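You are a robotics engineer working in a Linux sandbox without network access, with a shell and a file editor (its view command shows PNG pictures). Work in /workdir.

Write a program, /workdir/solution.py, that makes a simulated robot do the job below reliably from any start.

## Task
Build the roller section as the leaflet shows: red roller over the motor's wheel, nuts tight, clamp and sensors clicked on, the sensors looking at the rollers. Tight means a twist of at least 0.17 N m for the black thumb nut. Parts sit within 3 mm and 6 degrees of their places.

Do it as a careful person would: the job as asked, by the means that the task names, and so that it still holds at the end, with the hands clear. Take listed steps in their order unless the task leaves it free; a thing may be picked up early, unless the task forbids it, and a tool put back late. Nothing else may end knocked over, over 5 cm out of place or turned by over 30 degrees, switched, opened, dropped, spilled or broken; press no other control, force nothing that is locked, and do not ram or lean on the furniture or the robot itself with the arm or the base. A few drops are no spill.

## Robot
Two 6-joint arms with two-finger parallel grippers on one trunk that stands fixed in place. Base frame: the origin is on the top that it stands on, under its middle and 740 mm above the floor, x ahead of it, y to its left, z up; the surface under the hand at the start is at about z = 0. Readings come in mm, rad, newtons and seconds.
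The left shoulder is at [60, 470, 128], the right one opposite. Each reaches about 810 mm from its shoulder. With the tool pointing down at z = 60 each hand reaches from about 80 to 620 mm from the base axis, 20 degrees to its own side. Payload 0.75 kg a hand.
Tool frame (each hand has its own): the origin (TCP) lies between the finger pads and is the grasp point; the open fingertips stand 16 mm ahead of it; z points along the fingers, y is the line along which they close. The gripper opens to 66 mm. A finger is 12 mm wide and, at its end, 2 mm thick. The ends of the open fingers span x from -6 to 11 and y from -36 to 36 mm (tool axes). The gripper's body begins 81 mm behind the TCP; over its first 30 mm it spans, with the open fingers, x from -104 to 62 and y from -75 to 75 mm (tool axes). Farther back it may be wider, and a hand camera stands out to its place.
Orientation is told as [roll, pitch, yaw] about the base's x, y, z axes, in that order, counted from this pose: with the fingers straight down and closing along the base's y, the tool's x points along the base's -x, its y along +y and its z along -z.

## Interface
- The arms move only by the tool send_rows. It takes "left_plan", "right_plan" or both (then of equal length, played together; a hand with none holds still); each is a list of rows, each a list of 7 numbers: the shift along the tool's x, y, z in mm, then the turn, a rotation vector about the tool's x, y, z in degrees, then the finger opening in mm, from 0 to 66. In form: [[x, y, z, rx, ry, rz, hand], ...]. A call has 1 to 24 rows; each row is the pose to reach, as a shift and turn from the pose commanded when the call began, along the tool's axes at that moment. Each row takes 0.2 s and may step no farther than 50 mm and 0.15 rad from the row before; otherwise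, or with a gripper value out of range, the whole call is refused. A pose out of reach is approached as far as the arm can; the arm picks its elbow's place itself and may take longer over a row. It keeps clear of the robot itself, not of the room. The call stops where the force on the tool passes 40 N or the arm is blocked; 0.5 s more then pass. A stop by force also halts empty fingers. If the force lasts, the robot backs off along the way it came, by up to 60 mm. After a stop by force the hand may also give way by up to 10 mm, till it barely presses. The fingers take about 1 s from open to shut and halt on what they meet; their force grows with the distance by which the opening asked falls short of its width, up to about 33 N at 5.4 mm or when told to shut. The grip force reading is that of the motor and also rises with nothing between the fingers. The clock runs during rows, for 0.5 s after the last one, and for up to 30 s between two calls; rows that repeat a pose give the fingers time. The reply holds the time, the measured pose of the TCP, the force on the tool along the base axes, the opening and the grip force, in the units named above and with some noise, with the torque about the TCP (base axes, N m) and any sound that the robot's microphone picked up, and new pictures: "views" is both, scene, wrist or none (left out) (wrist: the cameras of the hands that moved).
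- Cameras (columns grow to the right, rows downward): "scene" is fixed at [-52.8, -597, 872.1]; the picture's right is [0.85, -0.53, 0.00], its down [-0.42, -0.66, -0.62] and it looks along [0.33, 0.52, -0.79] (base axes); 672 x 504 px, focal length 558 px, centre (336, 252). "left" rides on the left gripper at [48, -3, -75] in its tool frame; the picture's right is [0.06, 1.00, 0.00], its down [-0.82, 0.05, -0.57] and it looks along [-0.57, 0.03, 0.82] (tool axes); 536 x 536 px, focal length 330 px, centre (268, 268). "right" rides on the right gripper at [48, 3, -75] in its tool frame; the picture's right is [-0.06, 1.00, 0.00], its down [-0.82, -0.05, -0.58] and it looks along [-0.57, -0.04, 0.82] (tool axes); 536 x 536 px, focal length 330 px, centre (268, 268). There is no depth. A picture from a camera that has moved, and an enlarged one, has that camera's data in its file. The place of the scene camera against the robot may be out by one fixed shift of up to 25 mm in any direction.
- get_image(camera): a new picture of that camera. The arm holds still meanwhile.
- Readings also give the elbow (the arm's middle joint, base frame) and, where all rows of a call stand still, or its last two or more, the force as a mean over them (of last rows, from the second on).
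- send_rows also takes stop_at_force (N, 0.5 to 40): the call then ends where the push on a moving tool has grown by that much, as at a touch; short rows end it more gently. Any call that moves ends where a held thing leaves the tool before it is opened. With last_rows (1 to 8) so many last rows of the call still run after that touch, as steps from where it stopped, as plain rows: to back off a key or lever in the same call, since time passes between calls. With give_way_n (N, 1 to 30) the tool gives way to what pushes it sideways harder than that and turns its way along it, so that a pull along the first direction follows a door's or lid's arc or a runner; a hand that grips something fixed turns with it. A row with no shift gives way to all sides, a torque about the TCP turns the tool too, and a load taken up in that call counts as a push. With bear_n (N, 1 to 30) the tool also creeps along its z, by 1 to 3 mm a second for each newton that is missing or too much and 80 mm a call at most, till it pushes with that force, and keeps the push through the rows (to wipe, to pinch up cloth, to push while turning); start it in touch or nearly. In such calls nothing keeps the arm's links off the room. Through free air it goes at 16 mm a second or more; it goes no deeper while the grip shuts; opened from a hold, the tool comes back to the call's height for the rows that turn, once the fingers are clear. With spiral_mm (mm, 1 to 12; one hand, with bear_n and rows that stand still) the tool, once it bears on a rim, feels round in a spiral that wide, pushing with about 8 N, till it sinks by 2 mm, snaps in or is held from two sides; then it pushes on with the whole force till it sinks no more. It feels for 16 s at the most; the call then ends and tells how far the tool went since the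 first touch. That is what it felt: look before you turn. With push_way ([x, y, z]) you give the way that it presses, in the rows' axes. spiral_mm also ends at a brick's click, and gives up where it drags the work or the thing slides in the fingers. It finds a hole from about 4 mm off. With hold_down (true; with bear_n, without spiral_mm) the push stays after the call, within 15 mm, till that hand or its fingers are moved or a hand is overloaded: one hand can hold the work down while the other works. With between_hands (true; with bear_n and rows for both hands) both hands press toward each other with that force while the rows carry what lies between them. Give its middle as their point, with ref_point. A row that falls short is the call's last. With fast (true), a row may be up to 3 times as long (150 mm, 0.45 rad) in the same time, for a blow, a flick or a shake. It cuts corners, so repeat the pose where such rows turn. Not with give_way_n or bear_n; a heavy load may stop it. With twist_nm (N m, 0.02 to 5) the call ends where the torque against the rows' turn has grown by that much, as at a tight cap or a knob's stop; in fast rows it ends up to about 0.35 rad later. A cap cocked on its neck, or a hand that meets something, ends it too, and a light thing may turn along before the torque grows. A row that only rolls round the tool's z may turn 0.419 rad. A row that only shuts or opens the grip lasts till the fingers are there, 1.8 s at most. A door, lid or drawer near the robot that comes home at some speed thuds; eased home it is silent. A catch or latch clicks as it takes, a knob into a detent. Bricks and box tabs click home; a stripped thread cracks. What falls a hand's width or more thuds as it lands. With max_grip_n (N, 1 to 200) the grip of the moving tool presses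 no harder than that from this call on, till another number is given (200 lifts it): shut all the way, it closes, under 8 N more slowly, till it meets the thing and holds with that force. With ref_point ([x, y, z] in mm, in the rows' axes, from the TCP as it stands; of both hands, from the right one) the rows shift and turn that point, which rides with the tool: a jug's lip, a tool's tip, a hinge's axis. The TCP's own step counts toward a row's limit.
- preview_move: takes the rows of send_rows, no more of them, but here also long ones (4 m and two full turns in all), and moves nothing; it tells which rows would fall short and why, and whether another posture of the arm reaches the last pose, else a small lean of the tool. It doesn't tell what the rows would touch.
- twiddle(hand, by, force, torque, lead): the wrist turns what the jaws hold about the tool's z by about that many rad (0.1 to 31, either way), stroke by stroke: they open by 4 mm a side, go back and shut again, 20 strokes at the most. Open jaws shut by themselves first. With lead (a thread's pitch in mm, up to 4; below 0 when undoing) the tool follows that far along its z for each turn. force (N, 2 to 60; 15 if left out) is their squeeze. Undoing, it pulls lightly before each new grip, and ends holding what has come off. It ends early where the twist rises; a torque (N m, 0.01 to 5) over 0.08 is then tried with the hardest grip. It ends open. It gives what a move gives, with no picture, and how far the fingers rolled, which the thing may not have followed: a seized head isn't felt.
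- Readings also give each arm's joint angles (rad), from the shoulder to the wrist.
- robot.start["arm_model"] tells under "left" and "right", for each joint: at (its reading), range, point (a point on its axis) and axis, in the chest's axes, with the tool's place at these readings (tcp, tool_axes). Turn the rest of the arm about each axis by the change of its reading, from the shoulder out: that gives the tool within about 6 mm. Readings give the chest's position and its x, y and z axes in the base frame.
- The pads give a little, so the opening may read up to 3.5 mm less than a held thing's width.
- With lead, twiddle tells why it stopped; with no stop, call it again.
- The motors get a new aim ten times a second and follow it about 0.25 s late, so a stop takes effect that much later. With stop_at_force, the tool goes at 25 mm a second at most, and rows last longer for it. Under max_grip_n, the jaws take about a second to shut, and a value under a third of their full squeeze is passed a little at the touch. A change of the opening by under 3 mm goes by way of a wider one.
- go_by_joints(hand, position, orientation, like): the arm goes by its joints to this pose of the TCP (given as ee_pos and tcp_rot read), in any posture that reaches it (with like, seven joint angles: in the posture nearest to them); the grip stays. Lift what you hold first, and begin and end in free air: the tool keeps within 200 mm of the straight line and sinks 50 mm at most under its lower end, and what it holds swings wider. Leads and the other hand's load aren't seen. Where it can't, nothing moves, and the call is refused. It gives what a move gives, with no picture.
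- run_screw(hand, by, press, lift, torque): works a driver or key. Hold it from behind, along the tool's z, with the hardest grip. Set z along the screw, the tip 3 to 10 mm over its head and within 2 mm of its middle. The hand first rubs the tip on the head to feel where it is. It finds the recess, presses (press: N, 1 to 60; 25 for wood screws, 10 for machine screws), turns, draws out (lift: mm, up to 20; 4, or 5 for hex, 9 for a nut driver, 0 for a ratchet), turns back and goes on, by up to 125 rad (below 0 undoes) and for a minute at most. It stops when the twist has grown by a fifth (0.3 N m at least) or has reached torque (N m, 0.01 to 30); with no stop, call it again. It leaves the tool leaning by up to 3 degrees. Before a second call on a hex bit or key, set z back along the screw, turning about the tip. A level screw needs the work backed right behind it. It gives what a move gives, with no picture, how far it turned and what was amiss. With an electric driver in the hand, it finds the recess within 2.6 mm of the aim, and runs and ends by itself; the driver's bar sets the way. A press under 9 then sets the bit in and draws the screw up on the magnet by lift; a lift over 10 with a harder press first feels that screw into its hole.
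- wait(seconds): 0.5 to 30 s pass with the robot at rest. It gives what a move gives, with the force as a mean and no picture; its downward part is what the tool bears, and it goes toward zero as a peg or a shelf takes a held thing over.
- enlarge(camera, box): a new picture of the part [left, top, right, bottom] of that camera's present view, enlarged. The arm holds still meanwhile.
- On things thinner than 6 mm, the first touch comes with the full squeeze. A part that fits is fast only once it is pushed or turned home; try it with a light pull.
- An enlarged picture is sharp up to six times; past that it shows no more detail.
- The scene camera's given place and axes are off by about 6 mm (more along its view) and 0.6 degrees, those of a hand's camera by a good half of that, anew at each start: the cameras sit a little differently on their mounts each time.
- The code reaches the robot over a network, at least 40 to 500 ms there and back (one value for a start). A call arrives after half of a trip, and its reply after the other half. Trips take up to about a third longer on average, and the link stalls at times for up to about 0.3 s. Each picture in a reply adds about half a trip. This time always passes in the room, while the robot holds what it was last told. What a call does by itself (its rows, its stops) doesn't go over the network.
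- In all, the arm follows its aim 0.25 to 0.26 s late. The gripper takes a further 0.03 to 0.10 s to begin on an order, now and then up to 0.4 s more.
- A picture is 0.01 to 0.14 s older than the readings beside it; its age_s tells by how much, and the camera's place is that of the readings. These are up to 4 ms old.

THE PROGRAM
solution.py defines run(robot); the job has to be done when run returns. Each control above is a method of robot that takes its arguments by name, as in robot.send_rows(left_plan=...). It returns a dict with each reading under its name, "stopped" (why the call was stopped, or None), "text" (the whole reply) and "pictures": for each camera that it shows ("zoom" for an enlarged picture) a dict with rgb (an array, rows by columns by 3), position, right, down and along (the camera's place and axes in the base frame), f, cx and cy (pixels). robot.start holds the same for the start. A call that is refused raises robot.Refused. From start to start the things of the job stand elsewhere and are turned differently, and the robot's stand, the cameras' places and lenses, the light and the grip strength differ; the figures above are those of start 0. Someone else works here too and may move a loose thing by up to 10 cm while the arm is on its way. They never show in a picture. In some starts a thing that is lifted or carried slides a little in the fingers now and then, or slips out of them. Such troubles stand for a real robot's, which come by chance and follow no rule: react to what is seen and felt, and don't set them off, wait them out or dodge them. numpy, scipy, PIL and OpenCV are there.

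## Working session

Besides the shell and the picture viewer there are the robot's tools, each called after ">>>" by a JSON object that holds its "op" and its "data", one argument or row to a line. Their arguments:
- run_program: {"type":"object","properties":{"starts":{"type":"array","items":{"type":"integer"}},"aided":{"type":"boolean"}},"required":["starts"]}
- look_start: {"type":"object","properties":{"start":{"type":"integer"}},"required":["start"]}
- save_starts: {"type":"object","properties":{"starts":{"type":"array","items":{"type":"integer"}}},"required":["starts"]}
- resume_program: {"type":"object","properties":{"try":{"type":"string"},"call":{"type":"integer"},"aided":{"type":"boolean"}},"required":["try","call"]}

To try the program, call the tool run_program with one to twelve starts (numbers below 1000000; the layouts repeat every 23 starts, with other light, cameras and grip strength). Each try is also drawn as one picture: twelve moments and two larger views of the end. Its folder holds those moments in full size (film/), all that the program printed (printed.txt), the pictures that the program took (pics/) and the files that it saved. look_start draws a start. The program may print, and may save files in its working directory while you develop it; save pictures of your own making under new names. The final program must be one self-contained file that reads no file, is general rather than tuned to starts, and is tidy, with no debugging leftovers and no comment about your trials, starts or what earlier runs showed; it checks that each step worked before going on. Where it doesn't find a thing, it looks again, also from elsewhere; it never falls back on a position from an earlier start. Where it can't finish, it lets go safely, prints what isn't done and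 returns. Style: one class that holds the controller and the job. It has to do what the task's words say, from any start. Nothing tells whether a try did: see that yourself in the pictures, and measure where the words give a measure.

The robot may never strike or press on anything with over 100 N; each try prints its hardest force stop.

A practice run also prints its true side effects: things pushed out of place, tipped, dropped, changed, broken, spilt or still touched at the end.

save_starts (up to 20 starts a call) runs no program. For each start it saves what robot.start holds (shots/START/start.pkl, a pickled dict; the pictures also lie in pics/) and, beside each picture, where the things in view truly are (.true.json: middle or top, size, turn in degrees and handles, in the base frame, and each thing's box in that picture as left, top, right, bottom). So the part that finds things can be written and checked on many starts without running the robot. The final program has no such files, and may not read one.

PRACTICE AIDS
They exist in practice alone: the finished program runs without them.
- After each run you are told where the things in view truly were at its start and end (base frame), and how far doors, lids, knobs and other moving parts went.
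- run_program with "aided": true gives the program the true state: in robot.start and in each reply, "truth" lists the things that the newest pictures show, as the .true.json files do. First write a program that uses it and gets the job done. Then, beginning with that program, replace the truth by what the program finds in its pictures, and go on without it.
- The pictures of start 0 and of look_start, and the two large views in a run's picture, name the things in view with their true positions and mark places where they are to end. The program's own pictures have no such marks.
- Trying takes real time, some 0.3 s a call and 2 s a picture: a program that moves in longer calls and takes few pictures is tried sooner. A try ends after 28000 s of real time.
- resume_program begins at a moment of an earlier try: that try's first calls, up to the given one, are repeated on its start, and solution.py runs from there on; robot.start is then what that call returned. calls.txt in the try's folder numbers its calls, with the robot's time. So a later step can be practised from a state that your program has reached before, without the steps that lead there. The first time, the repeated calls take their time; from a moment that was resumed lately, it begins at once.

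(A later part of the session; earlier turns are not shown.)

>>> {"op": "run_program", "data": {
  "starts": [70,79,86,88,89,91,92,93,94,95,96,97]
}}

```text
start 70: the program ran to its end; ended at 3235 s after 1754 calls; force stops 0; side effects: none; picture: runs/024_start70/film.png
truly, at the start (base frame, mm): gear motor middle [148.0, -254.0, 20.0], turned -118.0 degrees; pink side frame middle [476.0, 222.0, 35.0], turned -91.0 degrees; green side frame middle [470.0, -182.0, 35.0], turned -89.0 degrees; red drive roller middle [326.0, 456.0, 15.0], turned -76.0 degrees; steel roller middle [217.0, 481.0, 15.0], turned -76.0 degrees; steel roller middle [228.0, 432.0, 15.0], turned -76.0 degrees; steel roller middle [240.0, 384.0, 15.0], turned -76.0 degrees; steel roller middle [314.0, 504.0, 15.0], turned -76.0 degrees; steel roller middle [337.0, 407.0, 15.0], turned -76.0 degrees; guide rail middle [247.0, 266.0, 6.0], turned -9.0 degrees; end stop middle [616.0, 410.0, 9.0], turned -98.0 degrees; guide rail middle [334.0, -221.0, 6.0], turned 4.0 degrees; end stop middle [614.0, -299.0, 9.0], turned -81.0 degrees; motor clamp middle [331.0, -438.0, 18.0], turned -124.0 degrees; black thumb nut middle [407.0, -278.0, 8.0], turned 118.0 degrees; black thumb nut middle [343.0, -372.0, 8.0], turned 67.0 degrees
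truly, at the end (base frame, mm): gear motor middle [309.0, 115.0, 36.0], turned -91.0 degrees; pink side frame middle [270.0, 41.0, 50.0], turned -90.0 degrees; green side frame middle [339.0, 39.0, 50.0], turned -90.0 degrees; red drive roller middle [304.0, 135.0, 68.0], turned -91.0 degrees; steel roller middle [305.0, 97.0, 68.0], turned -92.0 degrees; steel roller middle [305.0, 20.0, 68.0], turned -92.0 degrees; steel roller middle [304.0, 59.0, 68.0], turned -92.0 degrees; steel roller middle [304.0, -17.0, 68.0], turned -92.0 degrees; steel roller middle [304.0, -55.0, 68.0], turned -92.0 degrees; guide rail middle [339.0, 38.0, 82.0], turned -90.0 degrees; end stop middle [305.0, 156.0, 85.0], turned -91.0 degrees; guide rail middle [270.0, 42.0, 82.0], turned 90.0 degrees; end stop middle [304.0, -76.0, 85.0], turned 88.0 degrees; motor clamp middle [305.0, 84.0, 34.0], turned -90.0 degrees; black thumb nut middle [339.0, -120.0, 29.0], turned 154.0 degrees; black thumb nut middle [269.0, -120.0, 29.0], turned 141.0 degrees
[4 the nut has slid too far in ]
[10 the left arm didn't get ther]
The roller section is built.

start 79: the program ran to its end; ended at 2335 s after 1474 calls; force stops 0; side effects: none; picture: runs/024_start79/film.png
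truly, at the start (base frame, mm): gear motor middle [141.0, -222.0, 20.0], turned -103.0 degrees; pink side frame middle [478.0, 228.0, 35.0], turned -87.0 degrees; green side frame middle [473.0, -152.0, 35.0], turned -91.0 degrees; red drive roller middle [307.0, 411.0, 15.0], turned -77.0 degrees; steel roller middle [198.0, 438.0, 15.0], turned -77.0 degrees; steel roller middle [209.0, 389.0, 15.0], turned -77.0 degrees; steel roller middle [221.0, 340.0, 15.0], turned -77.0 degrees; steel roller middle [296.0, 460.0, 15.0], turned -77.0 degrees; steel roller middle [318.0, 363.0, 15.0], turned -77.0 degrees; guide rail middle [316.0, 274.0, 6.0], turned -2.0 degrees; guide rail middle [291.0, -210.0, 6.0], turned -4.0 degrees; end stop middle [558.0, -275.0, 9.0], turned -123.0 degrees; motor clamp middle [130.0, -357.0, 18.0], turned -118.0 degrees; black thumb nut middle [365.0, -269.0, 8.0], turned 101.0 degrees; black thumb nut middle [274.0, -333.0, 8.0], turned 128.0 degrees; black thumb nut middle [380.0, -399.0, 8.0], turned 81.0 degrees
truly, at the end (base frame, mm): gear motor middle [308.0, 116.0, 36.0], turned -90.0 degrees; pink side frame middle [269.0, 39.0, 50.0], turned -90.0 degrees; green side frame middle [339.0, 40.0, 50.0], turned -90.0 degrees; red drive roller middle [304.0, 135.0, 68.0], turned -89.0 degrees; steel roller middle [304.0, 97.0, 68.0], turned -89.0 degrees; steel roller middle [304.0, 58.0, 68.0], turned -90.0 degrees; steel roller middle [303.0, 21.0, 68.0], turned -89.0 degrees; steel roller middle [305.0, -55.0, 68.0], turned -90.0 degrees; steel roller middle [305.0, -18.0, 68.0], turned -90.0 degrees; guide rail middle [339.0, 40.0, 82.0], turned -90.0 degrees; end stop middle [303.0, 156.0, 85.0], turned -89.0 degrees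; guide rail middle [270.0, 39.0, 82.0], turned 90.0 degrees; end stop middle [304.0, -77.0, 85.0], turned 91.0 degrees; motor clamp middle [304.0, 84.0, 34.0], turned 90.0 degrees; black thumb nut middle [269.0, 200.0, 29.0], turned 111.0 degrees; black thumb nut middle [269.0, -120.0, 29.0], turned 156.0 degrees
The roller section is built.

start 86: the program ran to its end; ended at 3238 s after 1701 calls; force stops 0; side effects: none; picture: runs/024_start86/film.png
truly, at the start (base frame, mm): gear motor middle [165.0, -238.0, 20.0], turned -92.0 degrees; pink side frame middle [473.0, 187.0, 35.0], turned -90.0 degrees; green side frame middle [467.0, -228.0, 35.0], turned -91.0 degrees; red drive roller middle [291.0, 377.0, 15.0], turned -66.0 degrees; steel roller middle [179.0, 382.0, 15.0], turned -66.0 degrees; steel roller middle [199.0, 336.0, 15.0], turned -66.0 degrees; steel roller middle [220.0, 291.0, 15.0], turned -66.0 degrees; steel roller middle [270.0, 423.0, 15.0], turned -66.0 degrees; steel roller middle [311.0, 332.0, 15.0], turned -66.0 degrees; guide rail middle [276.0, 216.0, 6.0], turned 3.0 degrees; end stop middle [577.0, 378.0, 9.0], turned -122.0 degrees; guide rail middle [333.0, -238.0, 6.0], turned -3.0 degrees; end stop middle [558.0, -328.0, 9.0], turned -121.0 degrees; motor clamp middle [174.0, -387.0, 18.0], turned -97.0 degrees; black thumb nut middle [336.0, -362.0, 8.0], turned 88.0 degrees; black thumb nut middle [398.0, -376.0, 8.0], turned 111.0 degrees
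truly, at the end (base frame, mm): gear motor middle [308.0, 66.0, 36.0], turned -90.0 degrees; pink side frame middle [268.0, -9.0, 51.0], turned -90.0 degrees; green side frame middle [339.0, -11.0, 50.0], turned -90.0 degrees; red drive roller middle [291.0, 377.0, 15.0], turned -66.0 degrees; steel roller middle [179.0, 382.0, 15.0], turned -66.0 degrees; steel roller middle [199.0, 336.0, 15.0], turned -66.0 degrees; steel roller middle [220.0, 291.0, 15.0], turned -66.0 degrees; steel roller middle [270.0, 423.0, 15.0], turned -66.0 degrees; steel roller middle [311.0, 332.0, 15.0], turned -66.0 degrees; guide rail middle [276.0, 216.0, 6.0], turned 3.0 degrees; end stop middle [577.0, 378.0, 9.0], turned -122.0 degrees; guide rail middle [333.0, -238.0, 6.0], turned -3.0 degrees; end stop middle [558.0, -328.0, 9.0], turned -121.0 degrees; motor clamp middle [304.0, 34.0, 34.0], turned -90.0 degrees; black thumb nut middle [269.0, -170.0, 29.0], turned 140.0 degrees; black thumb nut middle [156.0, 255.0, 13.0], turned 69.0 degrees
[0 the motor doesn't go onto it]
[0 the motor doesn't go onto it]
[1 the right arm didn't get the]
[7 the right arm didn't get the]
[7 no nut is found]
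[7 no nut is found]
[7 no nut is found]
[7 no nut is found]
[7 no nut is found]
[7 no nut is found]
Stopped, as no nut is found. Not mounted: nut, steel roller, steel roller, steel roller, steel roller, steel roller, red roller, rail, rail, stop, stop, sensor, sensor

start 88: the program ran to its end; ended at 2656 s after 1589 calls; force stops 0; side effects: none; picture: runs/024_start88/film.png
truly, at the start (base frame, mm): gear motor middle [197.0, -272.0, 20.0], turned -70.0 degrees; pink side frame middle [474.0, 254.0, 35.0], turned -87.0 degrees; green side frame middle [483.0, -119.0, 35.0], turned -91.0 degrees; red drive roller middle [322.0, 436.0, 15.0], turned -76.0 degrees; steel roller middle [213.0, 460.0, 15.0], turned -76.0 degrees; steel roller middle [225.0, 411.0, 15.0], turned -76.0 degrees; steel roller middle [238.0, 363.0, 15.0], turned -76.0 degrees; steel roller middle [309.0, 485.0, 15.0], turned -76.0 degrees; steel roller middle [334.0, 388.0, 15.0], turned -76.0 degrees; guide rail middle [264.0, 287.0, 6.0], turned 4.0 degrees; end stop middle [544.0, 462.0, 9.0], turned -77.0 degrees; guide rail middle [282.0, -176.0, 6.0], turned 4.0 degrees; end stop middle [495.0, -340.0, 9.0], turned -92.0 degrees; motor clamp middle [281.0, -394.0, 18.0], turned -121.0 degrees; black thumb nut middle [409.0, -253.0, 8.0], turned 99.0 degrees; black thumb nut middle [273.0, -221.0, 8.0], turned 67.0 degrees
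truly, at the end (base frame, mm): gear motor middle [308.0, 117.0, 36.0], turned -90.0 degrees; pink side frame middle [270.0, 41.0, 50.0], turned -90.0 degrees; green side frame middle [339.0, 39.0, 50.0], turned -90.0 degrees; red drive roller middle [304.0, 135.0, 68.0], turned -91.0 degrees; steel roller middle [304.0, 98.0, 68.0], turned -92.0 degrees; steel roller middle [304.0, 59.0, 68.0], turned -92.0 degrees; steel roller middle [304.0, 22.0, 68.0], turned -92.0 degrees; steel roller middle [304.0, -16.0, 68.0], turned -92.0 degrees; steel roller middle [304.0, -54.0, 68.0], turned -92.0 degrees; guide rail middle [338.0, 40.0, 82.0], turned -90.0 degrees; end stop middle [304.0, 157.0, 85.0], turned -92.0 degrees; guide rail middle [269.0, 41.0, 82.0], turned 90.0 degrees; end stop middle [304.0, -77.0, 85.0], turned -92.0 degrees; motor clamp middle [305.0, 84.0, 34.0], turned -90.0 degrees; black thumb nut middle [269.0, -120.0, 29.0], turned 144.0 degrees; black thumb nut middle [270.0, 200.0, 29.0], turned 8.0 degrees
The roller section is built.

start 89: the program ran to its end; ended at 2522 s after 1547 calls; force stops 1, the hardest at 40 N; side effects: none; picture: runs/024_start89/film.png
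truly, at the start (base frame, mm): gear motor middle [215.0, -279.0, 20.0], turned -62.0 degrees; pink side frame middle [479.0, 245.0, 35.0], turned -92.0 degrees; green side frame middle [490.0, -121.0, 35.0], turned -93.0 degrees; red drive roller middle [321.0, 398.0, 15.0], turned -80.0 degrees; steel roller middle [214.0, 430.0, 15.0], turned -80.0 degrees; steel roller middle [222.0, 381.0, 15.0], turned -80.0 degrees; steel roller middle [230.0, 331.0, 15.0], turned -80.0 degrees; steel roller middle [312.0, 447.0, 15.0], turned -80.0 degrees; steel roller middle [329.0, 348.0, 15.0], turned -80.0 degrees; guide rail middle [320.0, 267.0, 6.0], turned -3.0 degrees; end stop middle [574.0, 357.0, 9.0], turned -90.0 degrees; guide rail middle [282.0, -184.0, 6.0], turned -9.0 degrees; end stop middle [590.0, -383.0, 9.0], turned -79.0 degrees; motor clamp middle [240.0, -435.0, 18.0], turned -73.0 degrees; black thumb nut middle [431.0, -276.0, 8.0], turned 65.0 degrees; black thumb nut middle [310.0, -380.0, 8.0], turned 86.0 degrees
truly, at the end (base frame, mm): gear motor middle [308.0, 116.0, 36.0], turned -89.0 degrees; pink side frame middle [268.0, 40.0, 50.0], turned -90.0 degrees; green side frame middle [340.0, 39.0, 50.0], turned -90.0 degrees; red drive roller middle [304.0, 134.0, 68.0], turned -91.0 degrees; steel roller middle [303.0, 96.0, 68.0], turned -91.0 degrees; steel roller middle [303.0, 20.0, 68.0], turned -91.0 degrees; steel roller middle [305.0, 58.0, 68.0], turned -91.0 degrees; steel roller middle [304.0, -56.0, 68.0], turned -91.0 degrees; steel roller middle [303.0, -17.0, 68.0], turned -91.0 degrees; guide rail middle [340.0, 38.0, 82.0], turned -90.0 degrees; end stop middle [304.0, 156.0, 85.0], turned -91.0 degrees; guide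 rail middle [268.0, 40.0, 82.0], turned 90.0 degrees; end stop middle [304.0, -76.0, 85.0], turned -91.0 degrees; motor clamp middle [304.0, 84.0, 34.0], turned -90.0 degrees; black thumb nut middle [269.0, 200.0, 29.0], turned 82.0 degrees; black thumb nut middle [339.0, 200.0, 29.0], turned 40.0 degrees
[16 the right arm didn't get the]
The roller section is built.

start 91: the program ran to its end; ended at 2562 s after 1511 calls; force stops 0; side effects: none; picture: runs/024_start91/film.png
truly, at the start (base frame, mm): gear motor middle [214.0, -345.0, 20.0], turned -123.0 degrees; pink side frame middle [477.0, 181.0, 35.0], turned -90.0 degrees; green side frame middle [478.0, -186.0, 35.0], turned -92.0 degrees; red drive roller middle [284.0, 360.0, 15.0], turned -79.0 degrees; steel roller middle [177.0, 389.0, 15.0], turned -79.0 degrees; steel roller middle [186.0, 340.0, 15.0], turned -79.0 degrees; steel roller middle [196.0, 291.0, 15.0], turned -79.0 degrees; steel roller middle [275.0, 409.0, 15.0], turned -79.0 degrees; steel roller middle [294.0, 311.0, 15.0], turned -79.0 degrees; guide rail middle [314.0, 225.0, 6.0], turned -7.0 degrees; end stop middle [606.0, 333.0, 9.0], turned -103.0 degrees; guide rail middle [306.0, -248.0, 6.0], turned 5.0 degrees; end stop middle [521.0, -427.0, 9.0], turned -118.0 degrees; motor clamp middle [277.0, -434.0, 18.0], turned -66.0 degrees; black thumb nut middle [403.0, -321.0, 8.0], turned 98.0 degrees; black thumb nut middle [429.0, -386.0, 8.0], turned 100.0 degrees
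truly, at the end (base frame, mm): gear motor middle [308.0, 67.0, 36.0], turned -90.0 degrees; pink side frame middle [269.0, -9.0, 50.0], turned -90.0 degrees; green side frame middle [340.0, -10.0, 50.0], turned -90.0 degrees; red drive roller middle [306.0, 85.0, 68.0], turned -91.0 degrees; steel roller middle [306.0, 48.0, 68.0], turned -91.0 degrees; steel roller middle [305.0, 10.0, 68.0], turned -91.0 degrees; steel roller middle [304.0, -28.0, 68.0], turned -91.0 degrees; steel roller middle [304.0, -104.0, 68.0], turned -91.0 degrees; steel roller middle [303.0, -66.0, 68.0], turned -91.0 degrees; guide rail middle [269.0, -9.0, 82.0], turned -90.0 degrees; end stop middle [305.0, 107.0, 85.0], turned -91.0 degrees; guide rail middle [341.0, -9.0, 82.0], turned 90.0 degrees; end stop middle [305.0, -126.0, 85.0], turned -91.0 degrees; motor clamp middle [304.0, 34.0, 34.0], turned 90.0 degrees; black thumb nut middle [339.0, -170.0, 29.0], turned 124.0 degrees; black thumb nut middle [269.0, -170.0, 29.0], turned 123.0 degrees
The roller section is built.

start 92: the program ran to its end; ended at 2747 s after 1417 calls; force stops 0; side effects: none; picture: runs/024_start92/film.png
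truly, at the start (base frame, mm): gear motor middle [176.0, -264.0, 20.0], turned -73.0 degrees; pink side frame middle [488.0, 209.0, 35.0], turned -88.0 degrees; green side frame middle [471.0, -161.0, 35.0], turned -92.0 degrees; red drive roller middle [329.0, 386.0, 15.0], turned -105.0 degrees; steel roller middle [246.0, 461.0, 15.0], turned -105.0 degrees; steel roller middle [233.0, 413.0, 15.0], turned -105.0 degrees; steel roller middle [219.0, 365.0, 15.0], turned -105.0 degrees; steel roller middle [342.0, 434.0, 15.0], turned -105.0 degrees; steel roller middle [316.0, 338.0, 15.0], turned -105.0 degrees; guide rail middle [276.0, 269.0, 6.0], turned -8.0 degrees; end stop middle [497.0, 509.0, 9.0], turned -93.0 degrees; guide rail middle [320.0, -181.0, 6.0], turned -7.0 degrees; end stop middle [503.0, -376.0, 9.0], turned -95.0 degrees; motor clamp middle [208.0, -378.0, 18.0], turned -110.0 degrees; black thumb nut middle [417.0, -237.0, 8.0], turned 81.0 degrees; black thumb nut middle [401.0, -285.0, 8.0], turned 60.0 degrees
truly, at the end (base frame, mm): gear motor middle [308.0, 116.0, 36.0], turned -90.0 degrees; pink side frame middle [269.0, 40.0, 50.0], turned -90.0 degrees; green side frame middle [338.0, 41.0, 50.0], turned -90.0 degrees; red drive roller middle [304.0, 135.0, 68.0], turned -90.0 degrees; steel roller middle [304.0, 59.0, 68.0], turned -90.0 degrees; steel roller middle [304.0, -17.0, 68.0], turned -89.0 degrees; steel roller middle [304.0, 22.0, 68.0], turned -90.0 degrees; steel roller middle [303.0, 98.0, 68.0], turned -89.0 degrees; steel roller middle [303.0, -54.0, 68.0], turned -90.0 degrees; guide rail middle [338.0, 41.0, 82.0], turned -90.0 degrees; end stop middle [304.0, 157.0, 85.0], turned -89.0 degrees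; guide rail middle [270.0, 41.0, 82.0], turned 90.0 degrees; end stop middle [303.0, -76.0, 85.0], turned -89.0 degrees; motor clamp middle [304.0, 84.0, 34.0], turned 90.0 degrees; black thumb nut middle [269.0, -120.0, 29.0], turned 81.0 degrees; black thumb nut middle [339.0, 200.0, 29.0], turned 81.0 degrees
[2 the green frame has slid too]
The roller section is built.

start 93: the program ran to its end; ended at 2020 s after 977 calls; force stops 0; side effects: none; picture: runs/024_start93/film.png
truly, at the start (base frame, mm): gear motor middle [148.0, -254.0, 20.0], turned -118.0 degrees; pink side frame middle [476.0, 222.0, 35.0], turned -91.0 degrees; green side frame middle [470.0, -182.0, 35.0], turned -89.0 degrees; red drive roller middle [325.0, 456.0, 15.0], turned -76.0 degrees; steel roller middle [216.0, 481.0, 15.0], turned -76.0 degrees; steel roller middle [228.0, 432.0, 15.0], turned -76.0 degrees; steel roller middle [240.0, 384.0, 15.0], turned -76.0 degrees; steel roller middle [314.0, 504.0, 15.0], turned -76.0 degrees; steel roller middle [337.0, 407.0, 15.0], turned -76.0 degrees; guide rail middle [247.0, 266.0, 6.0], turned -9.0 degrees; end stop middle [616.0, 410.0, 9.0], turned -98.0 degrees; guide rail middle [334.0, -221.0, 6.0], turned 4.0 degrees; end stop middle [614.0, -299.0, 9.0], turned -81.0 degrees; motor clamp middle [331.0, -437.0, 18.0], turned -124.0 degrees; black thumb nut middle [408.0, -278.0, 8.0], turned 118.0 degrees; black thumb nut middle [343.0, -372.0, 8.0], turned 67.0 degrees
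truly, at the end (base frame, mm): gear motor middle [309.0, 116.0, 36.0], turned -90.0 degrees; pink side frame middle [270.0, 39.0, 51.0], turned -90.0 degrees; green side frame middle [339.0, 40.0, 50.0], turned -90.0 degrees; red drive roller middle [325.0, 456.0, 15.0], turned -76.0 degrees; steel roller middle [216.0, 481.0, 15.0], turned -76.0 degrees; steel roller middle [228.0, 432.0, 15.0], turned -76.0 degrees; steel roller middle [240.0, 384.0, 15.0], turned -76.0 degrees; steel roller middle [314.0, 504.0, 15.0], turned -76.0 degrees; steel roller middle [337.0, 407.0, 15.0], turned -76.0 degrees; guide rail middle [247.0, 266.0, 6.0], turned -9.0 degrees; end stop middle [616.0, 410.0, 9.0], turned -98.0 degrees; guide rail middle [334.0, -221.0, 6.0], turned 4.0 degrees; end stop middle [614.0, -299.0, 9.0], turned -81.0 degrees; motor clamp middle [304.0, 84.0, 34.0], turned -90.0 degrees; black thumb nut middle [339.0, -120.0, 29.0], turned 142.0 degrees; black thumb nut middle [269.0, -120.0, 29.0], turned 121.0 degrees
[7 the nut is out of reach]
[7 the nut is out of reach]
[7 the nut is out of reach]
[7 the nut is out of reach]
[7 the nut is out of reach]
[7 the nut is out of reach]
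[7 the nut is out of reach]
Stopped, as the nut is out of reach. Not mounted: nut, steel roller, steel roller, steel roller, steel roller, steel roller, red roller, rail, rail, stop, stop, sensor, sensor

start 94: the program ran to its end; ended at 1694 s after 588 calls; force stops 0; side effects: none; picture: runs/024_start94/film.png
truly, at the start (base frame, mm): gear motor middle [128.0, -186.0, 20.0], turned -103.0 degrees; pink side frame middle [489.0, 214.0, 35.0], turned -91.0 degrees; green side frame middle [481.0, -171.0, 35.0], turned -94.0 degrees; red drive roller middle [350.0, 447.0, 15.0], turned -77.0 degrees; steel roller middle [242.0, 473.0, 15.0], turned -77.0 degrees; steel roller middle [253.0, 424.0, 15.0], turned -77.0 degrees; steel roller middle [264.0, 375.0, 15.0], turned -77.0 degrees; steel roller middle [339.0, 496.0, 15.0], turned -77.0 degrees; steel roller middle [362.0, 398.0, 15.0], turned -77.0 degrees; guide rail middle [298.0, 267.0, 6.0], turned -2.0 degrees; end stop middle [512.0, 433.0, 9.0], turned -69.0 degrees; guide rail middle [309.0, -184.0, 6.0], turned 0.0 degrees; end stop middle [420.0, -426.0, 9.0], turned -88.0 degrees; motor clamp middle [308.0, -410.0, 18.0], turned -106.0 degrees; black thumb nut middle [424.0, -223.0, 8.0], turned 67.0 degrees; black thumb nut middle [424.0, -277.0, 8.0], turned 65.0 degrees
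truly, at the end (base frame, mm): gear motor middle [309.0, 116.0, 36.0], turned -90.0 degrees; pink side frame middle [444.0, 215.0, 8.0], turned -92.0 degrees; green side frame middle [340.0, 39.0, 51.0], turned -90.0 degrees; red drive roller middle [350.0, 447.0, 15.0], turned -77.0 degrees; steel roller middle [242.0, 473.0, 15.0], turned -77.0 degrees; steel roller middle [253.0, 424.0, 15.0], turned -77.0 degrees; steel roller middle [264.0, 375.0, 15.0], turned -77.0 degrees; steel roller middle [339.0, 496.0, 15.0], turned -77.0 degrees; steel roller middle [362.0, 398.0, 15.0], turned -77.0 degrees; guide rail middle [298.0, 267.0, 6.0], turned -2.0 degrees; end stop middle [512.0, 433.0, 9.0], turned -69.0 degrees; guide rail middle [309.0, -184.0, 6.0], turned 0.0 degrees; end stop middle [420.0, -426.0, 9.0], turned -88.0 degrees; motor clamp middle [305.0, 84.0, 34.0], turned -90.0 degrees; black thumb nut middle [424.0, -223.0, 8.0], turned 67.0 degrees; black thumb nut middle [424.0, -277.0, 8.0], turned 65.0 degrees
[1 the clamp has slid too far i]
[3 the left arm didn't get ther]
[3 no pink frame is found]
[3 no pink frame is found]
[3 no pink frame is found]
[3 no pink frame is found]
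[3 no pink frame is found]
[3 no pink frame is found]
Stopped, as no pink frame is found. Not mounted: pink frame, nut, nut, nut, nut, steel roller, steel roller, steel roller, steel roller, steel roller, red roller, rail, rail, stop, stop, sensor, sensor

start 95: the program ran to its end; ended at 2552 s after 1541 calls; force stops 0; side effects: none; picture: runs/024_start95/film.png
truly, at the start (base frame, mm): gear motor middle [153.0, -186.0, 20.0], turned -72.0 degrees; pink side frame middle [472.0, 263.0, 35.0], turned -92.0 degrees; green side frame middle [474.0, -126.0, 35.0], turned -93.0 degrees; red drive roller middle [355.0, 437.0, 15.0], turned -62.0 degrees; steel roller middle [243.0, 435.0, 15.0], turned -62.0 degrees; steel roller middle [266.0, 391.0, 15.0], turned -62.0 degrees; steel roller middle [290.0, 346.0, 15.0], turned -62.0 degrees; steel roller middle [332.0, 481.0, 15.0], turned -62.0 degrees; steel roller middle [378.0, 393.0, 15.0], turned -62.0 degrees; guide rail middle [303.0, 282.0, 6.0], turned -1.0 degrees; end stop middle [589.0, 462.0, 9.0], turned -74.0 degrees; guide rail middle [320.0, -194.0, 6.0], turned -1.0 degrees; end stop middle [520.0, -344.0, 9.0], turned -118.0 degrees; black thumb nut middle [392.0, -243.0, 8.0], turned 106.0 degrees; black thumb nut middle [445.0, -342.0, 8.0], turned 80.0 degrees; black thumb nut middle [423.0, -422.0, 8.0], turned 110.0 degrees
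truly, at the end (base frame, mm): gear motor middle [308.0, 115.0, 36.0], turned -90.0 degrees; pink side frame middle [269.0, 39.0, 50.0], turned -90.0 degrees; green side frame middle [339.0, 38.0, 50.0], turned -90.0 degrees; red drive roller middle [304.0, 133.0, 68.0], turned -91.0 degrees; steel roller middle [304.0, 20.0, 68.0], turned -91.0 degrees; steel roller middle [304.0, 57.0, 68.0], turned -91.0 degrees; steel roller middle [304.0, 95.0, 68.0], turned -91.0 degrees; steel roller middle [304.0, -56.0, 68.0], turned -91.0 degrees; steel roller middle [304.0, -18.0, 68.0], turned -91.0 degrees; guide rail middle [339.0, 38.0, 82.0], turned -90.0 degrees; end stop middle [304.0, 156.0, 85.0], turned -91.0 degrees; guide rail middle [270.0, 40.0, 82.0], turned 90.0 degrees; end stop middle [304.0, -78.0, 85.0], turned -91.0 degrees; motor clamp middle [304.0, 84.0, 34.0], turned 90.0 degrees; black thumb nut middle [269.0, 200.0, 29.0], turned 140.0 degrees; black thumb nut middle [339.0, 199.0, 29.0], turned 101.0 degrees
The roller section is built.

start 96: the program ran to its end; ended at 2626 s after 1571 calls; force stops 0; side effects: none; picture: runs/024_start96/film.png
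truly, at the start (base frame, mm): gear motor middle [152.0, -233.0, 20.0], turned -73.0 degrees; pink side frame middle [484.0, 265.0, 35.0], turned -93.0 degrees; green side frame middle [483.0, -147.0, 35.0], turned -93.0 degrees; red drive roller middle [348.0, 426.0, 15.0], turned -84.0 degrees; steel roller middle [243.0, 465.0, 15.0], turned -84.0 degrees; steel roller middle [248.0, 415.0, 15.0], turned -84.0 degrees; steel roller middle [254.0, 366.0, 15.0], turned -84.0 degrees; steel roller middle [342.0, 476.0, 15.0], turned -84.0 degrees; steel roller middle [353.0, 377.0, 15.0], turned -84.0 degrees; guide rail middle [301.0, 267.0, 6.0], turned 8.0 degrees; end stop middle [480.0, 520.0, 9.0], turned -70.0 degrees; guide rail middle [304.0, -226.0, 6.0], turned -3.0 degrees; end stop middle [593.0, -294.0, 9.0], turned -100.0 degrees; motor clamp middle [301.0, -420.0, 18.0], turned -62.0 degrees; black thumb nut middle [345.0, -175.0, 8.0], turned 92.0 degrees; black thumb nut middle [301.0, -354.0, 8.0], turned 86.0 degrees
truly, at the end (base frame, mm): gear motor middle [309.0, 115.0, 36.0], turned -90.0 degrees; pink side frame middle [270.0, 39.0, 50.0], turned -90.0 degrees; green side frame middle [338.0, 39.0, 50.0], turned -90.0 degrees; red drive roller middle [304.0, 135.0, 68.0], turned -90.0 degrees; steel roller middle [304.0, 20.0, 68.0], turned -90.0 degrees; steel roller middle [304.0, 58.0, 68.0], turned -90.0 degrees; steel roller middle [304.0, 96.0, 68.0], turned -90.0 degrees; steel roller middle [304.0, -19.0, 68.0], turned -90.0 degrees; guide rail middle [338.0, 38.0, 82.0], turned -90.0 degrees; end stop middle [304.0, 155.0, 85.0], turned -90.0 degrees; guide rail middle [270.0, 40.0, 82.0], turned 90.0 degrees; end stop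 middle [304.0, -77.0, 85.0], turned 90.0 degrees; motor clamp middle [304.0, 84.0, 34.0], turned 90.0 degrees; black thumb nut middle [339.0, 200.0, 29.0], turned 80.0 degrees; black thumb nut middle [339.0, -120.0, 29.0], turned 141.0 degrees; black thumb nut middle [269.0, 200.0, 29.0], turned 62.0 degrees
The roller section is built.

start 97: the program ran to its end; ended at 2687 s after 1617 calls; force stops 0; side effects: none; picture: runs/024_start97/film.png
truly, at the start (base frame, mm): gear motor middle [137.0, -203.0, 20.0], turned -86.0 degrees; pink side frame middle [473.0, 214.0, 35.0], turned -87.0 degrees; green side frame middle [476.0, -171.0, 35.0], turned -92.0 degrees; red drive roller middle [337.0, 407.0, 15.0], turned -78.0 degrees; steel roller middle [229.0, 435.0, 15.0], turned -78.0 degrees; steel roller middle [240.0, 386.0, 15.0], turned -78.0 degrees; steel roller middle [250.0, 337.0, 15.0], turned -78.0 degrees; steel roller middle [327.0, 456.0, 15.0], turned -78.0 degrees; guide rail middle [330.0, 266.0, 6.0], turned 4.0 degrees; end stop middle [505.0, 490.0, 9.0], turned -56.0 degrees; guide rail middle [303.0, -205.0, 6.0], turned -12.0 degrees; end stop middle [466.0, -407.0, 9.0], turned -93.0 degrees; motor clamp middle [280.0, -412.0, 18.0], turned -119.0 degrees; black thumb nut middle [328.0, -312.0, 8.0], turned 77.0 degrees; black thumb nut middle [389.0, -282.0, 8.0], turned 81.0 degrees; black thumb nut middle [389.0, -333.0, 8.0], turned 103.0 degrees
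truly, at the end (base frame, mm): gear motor middle [308.0, 115.0, 36.0], turned -90.0 degrees; pink side frame middle [269.0, 41.0, 50.0], turned -90.0 degrees; green side frame middle [339.0, 39.0, 50.0], turned -90.0 degrees; red drive roller middle [305.0, 134.0, 68.0], turned -92.0 degrees; steel roller middle [305.0, 96.0, 68.0], turned -92.0 degrees; steel roller middle [304.0, 59.0, 68.0], turned -92.0 degrees; steel roller middle [304.0, 21.0, 68.0], turned -92.0 degrees; steel roller middle [304.0, -55.0, 68.0], turned -92.0 degrees; steel roller middle [304.0, -17.0, 68.0], turned -92.0 degrees; guide rail middle [338.0, 39.0, 82.0], turned -90.0 degrees; end stop middle [304.0, 156.0, 85.0], turned -91.0 degrees; guide rail middle [269.0, 41.0, 82.0], turned 90.0 degrees; end stop middle [303.0, -77.0, 85.0], turned -92.0 degrees; motor clamp middle [304.0, 84.0, 34.0], turned -90.0 degrees; black thumb nut middle [340.0, 200.0, 29.0], turned 81.0 degrees; black thumb nut middle [339.0, -120.0, 29.0], turned 63.0 degrees
The roller section is built.
```

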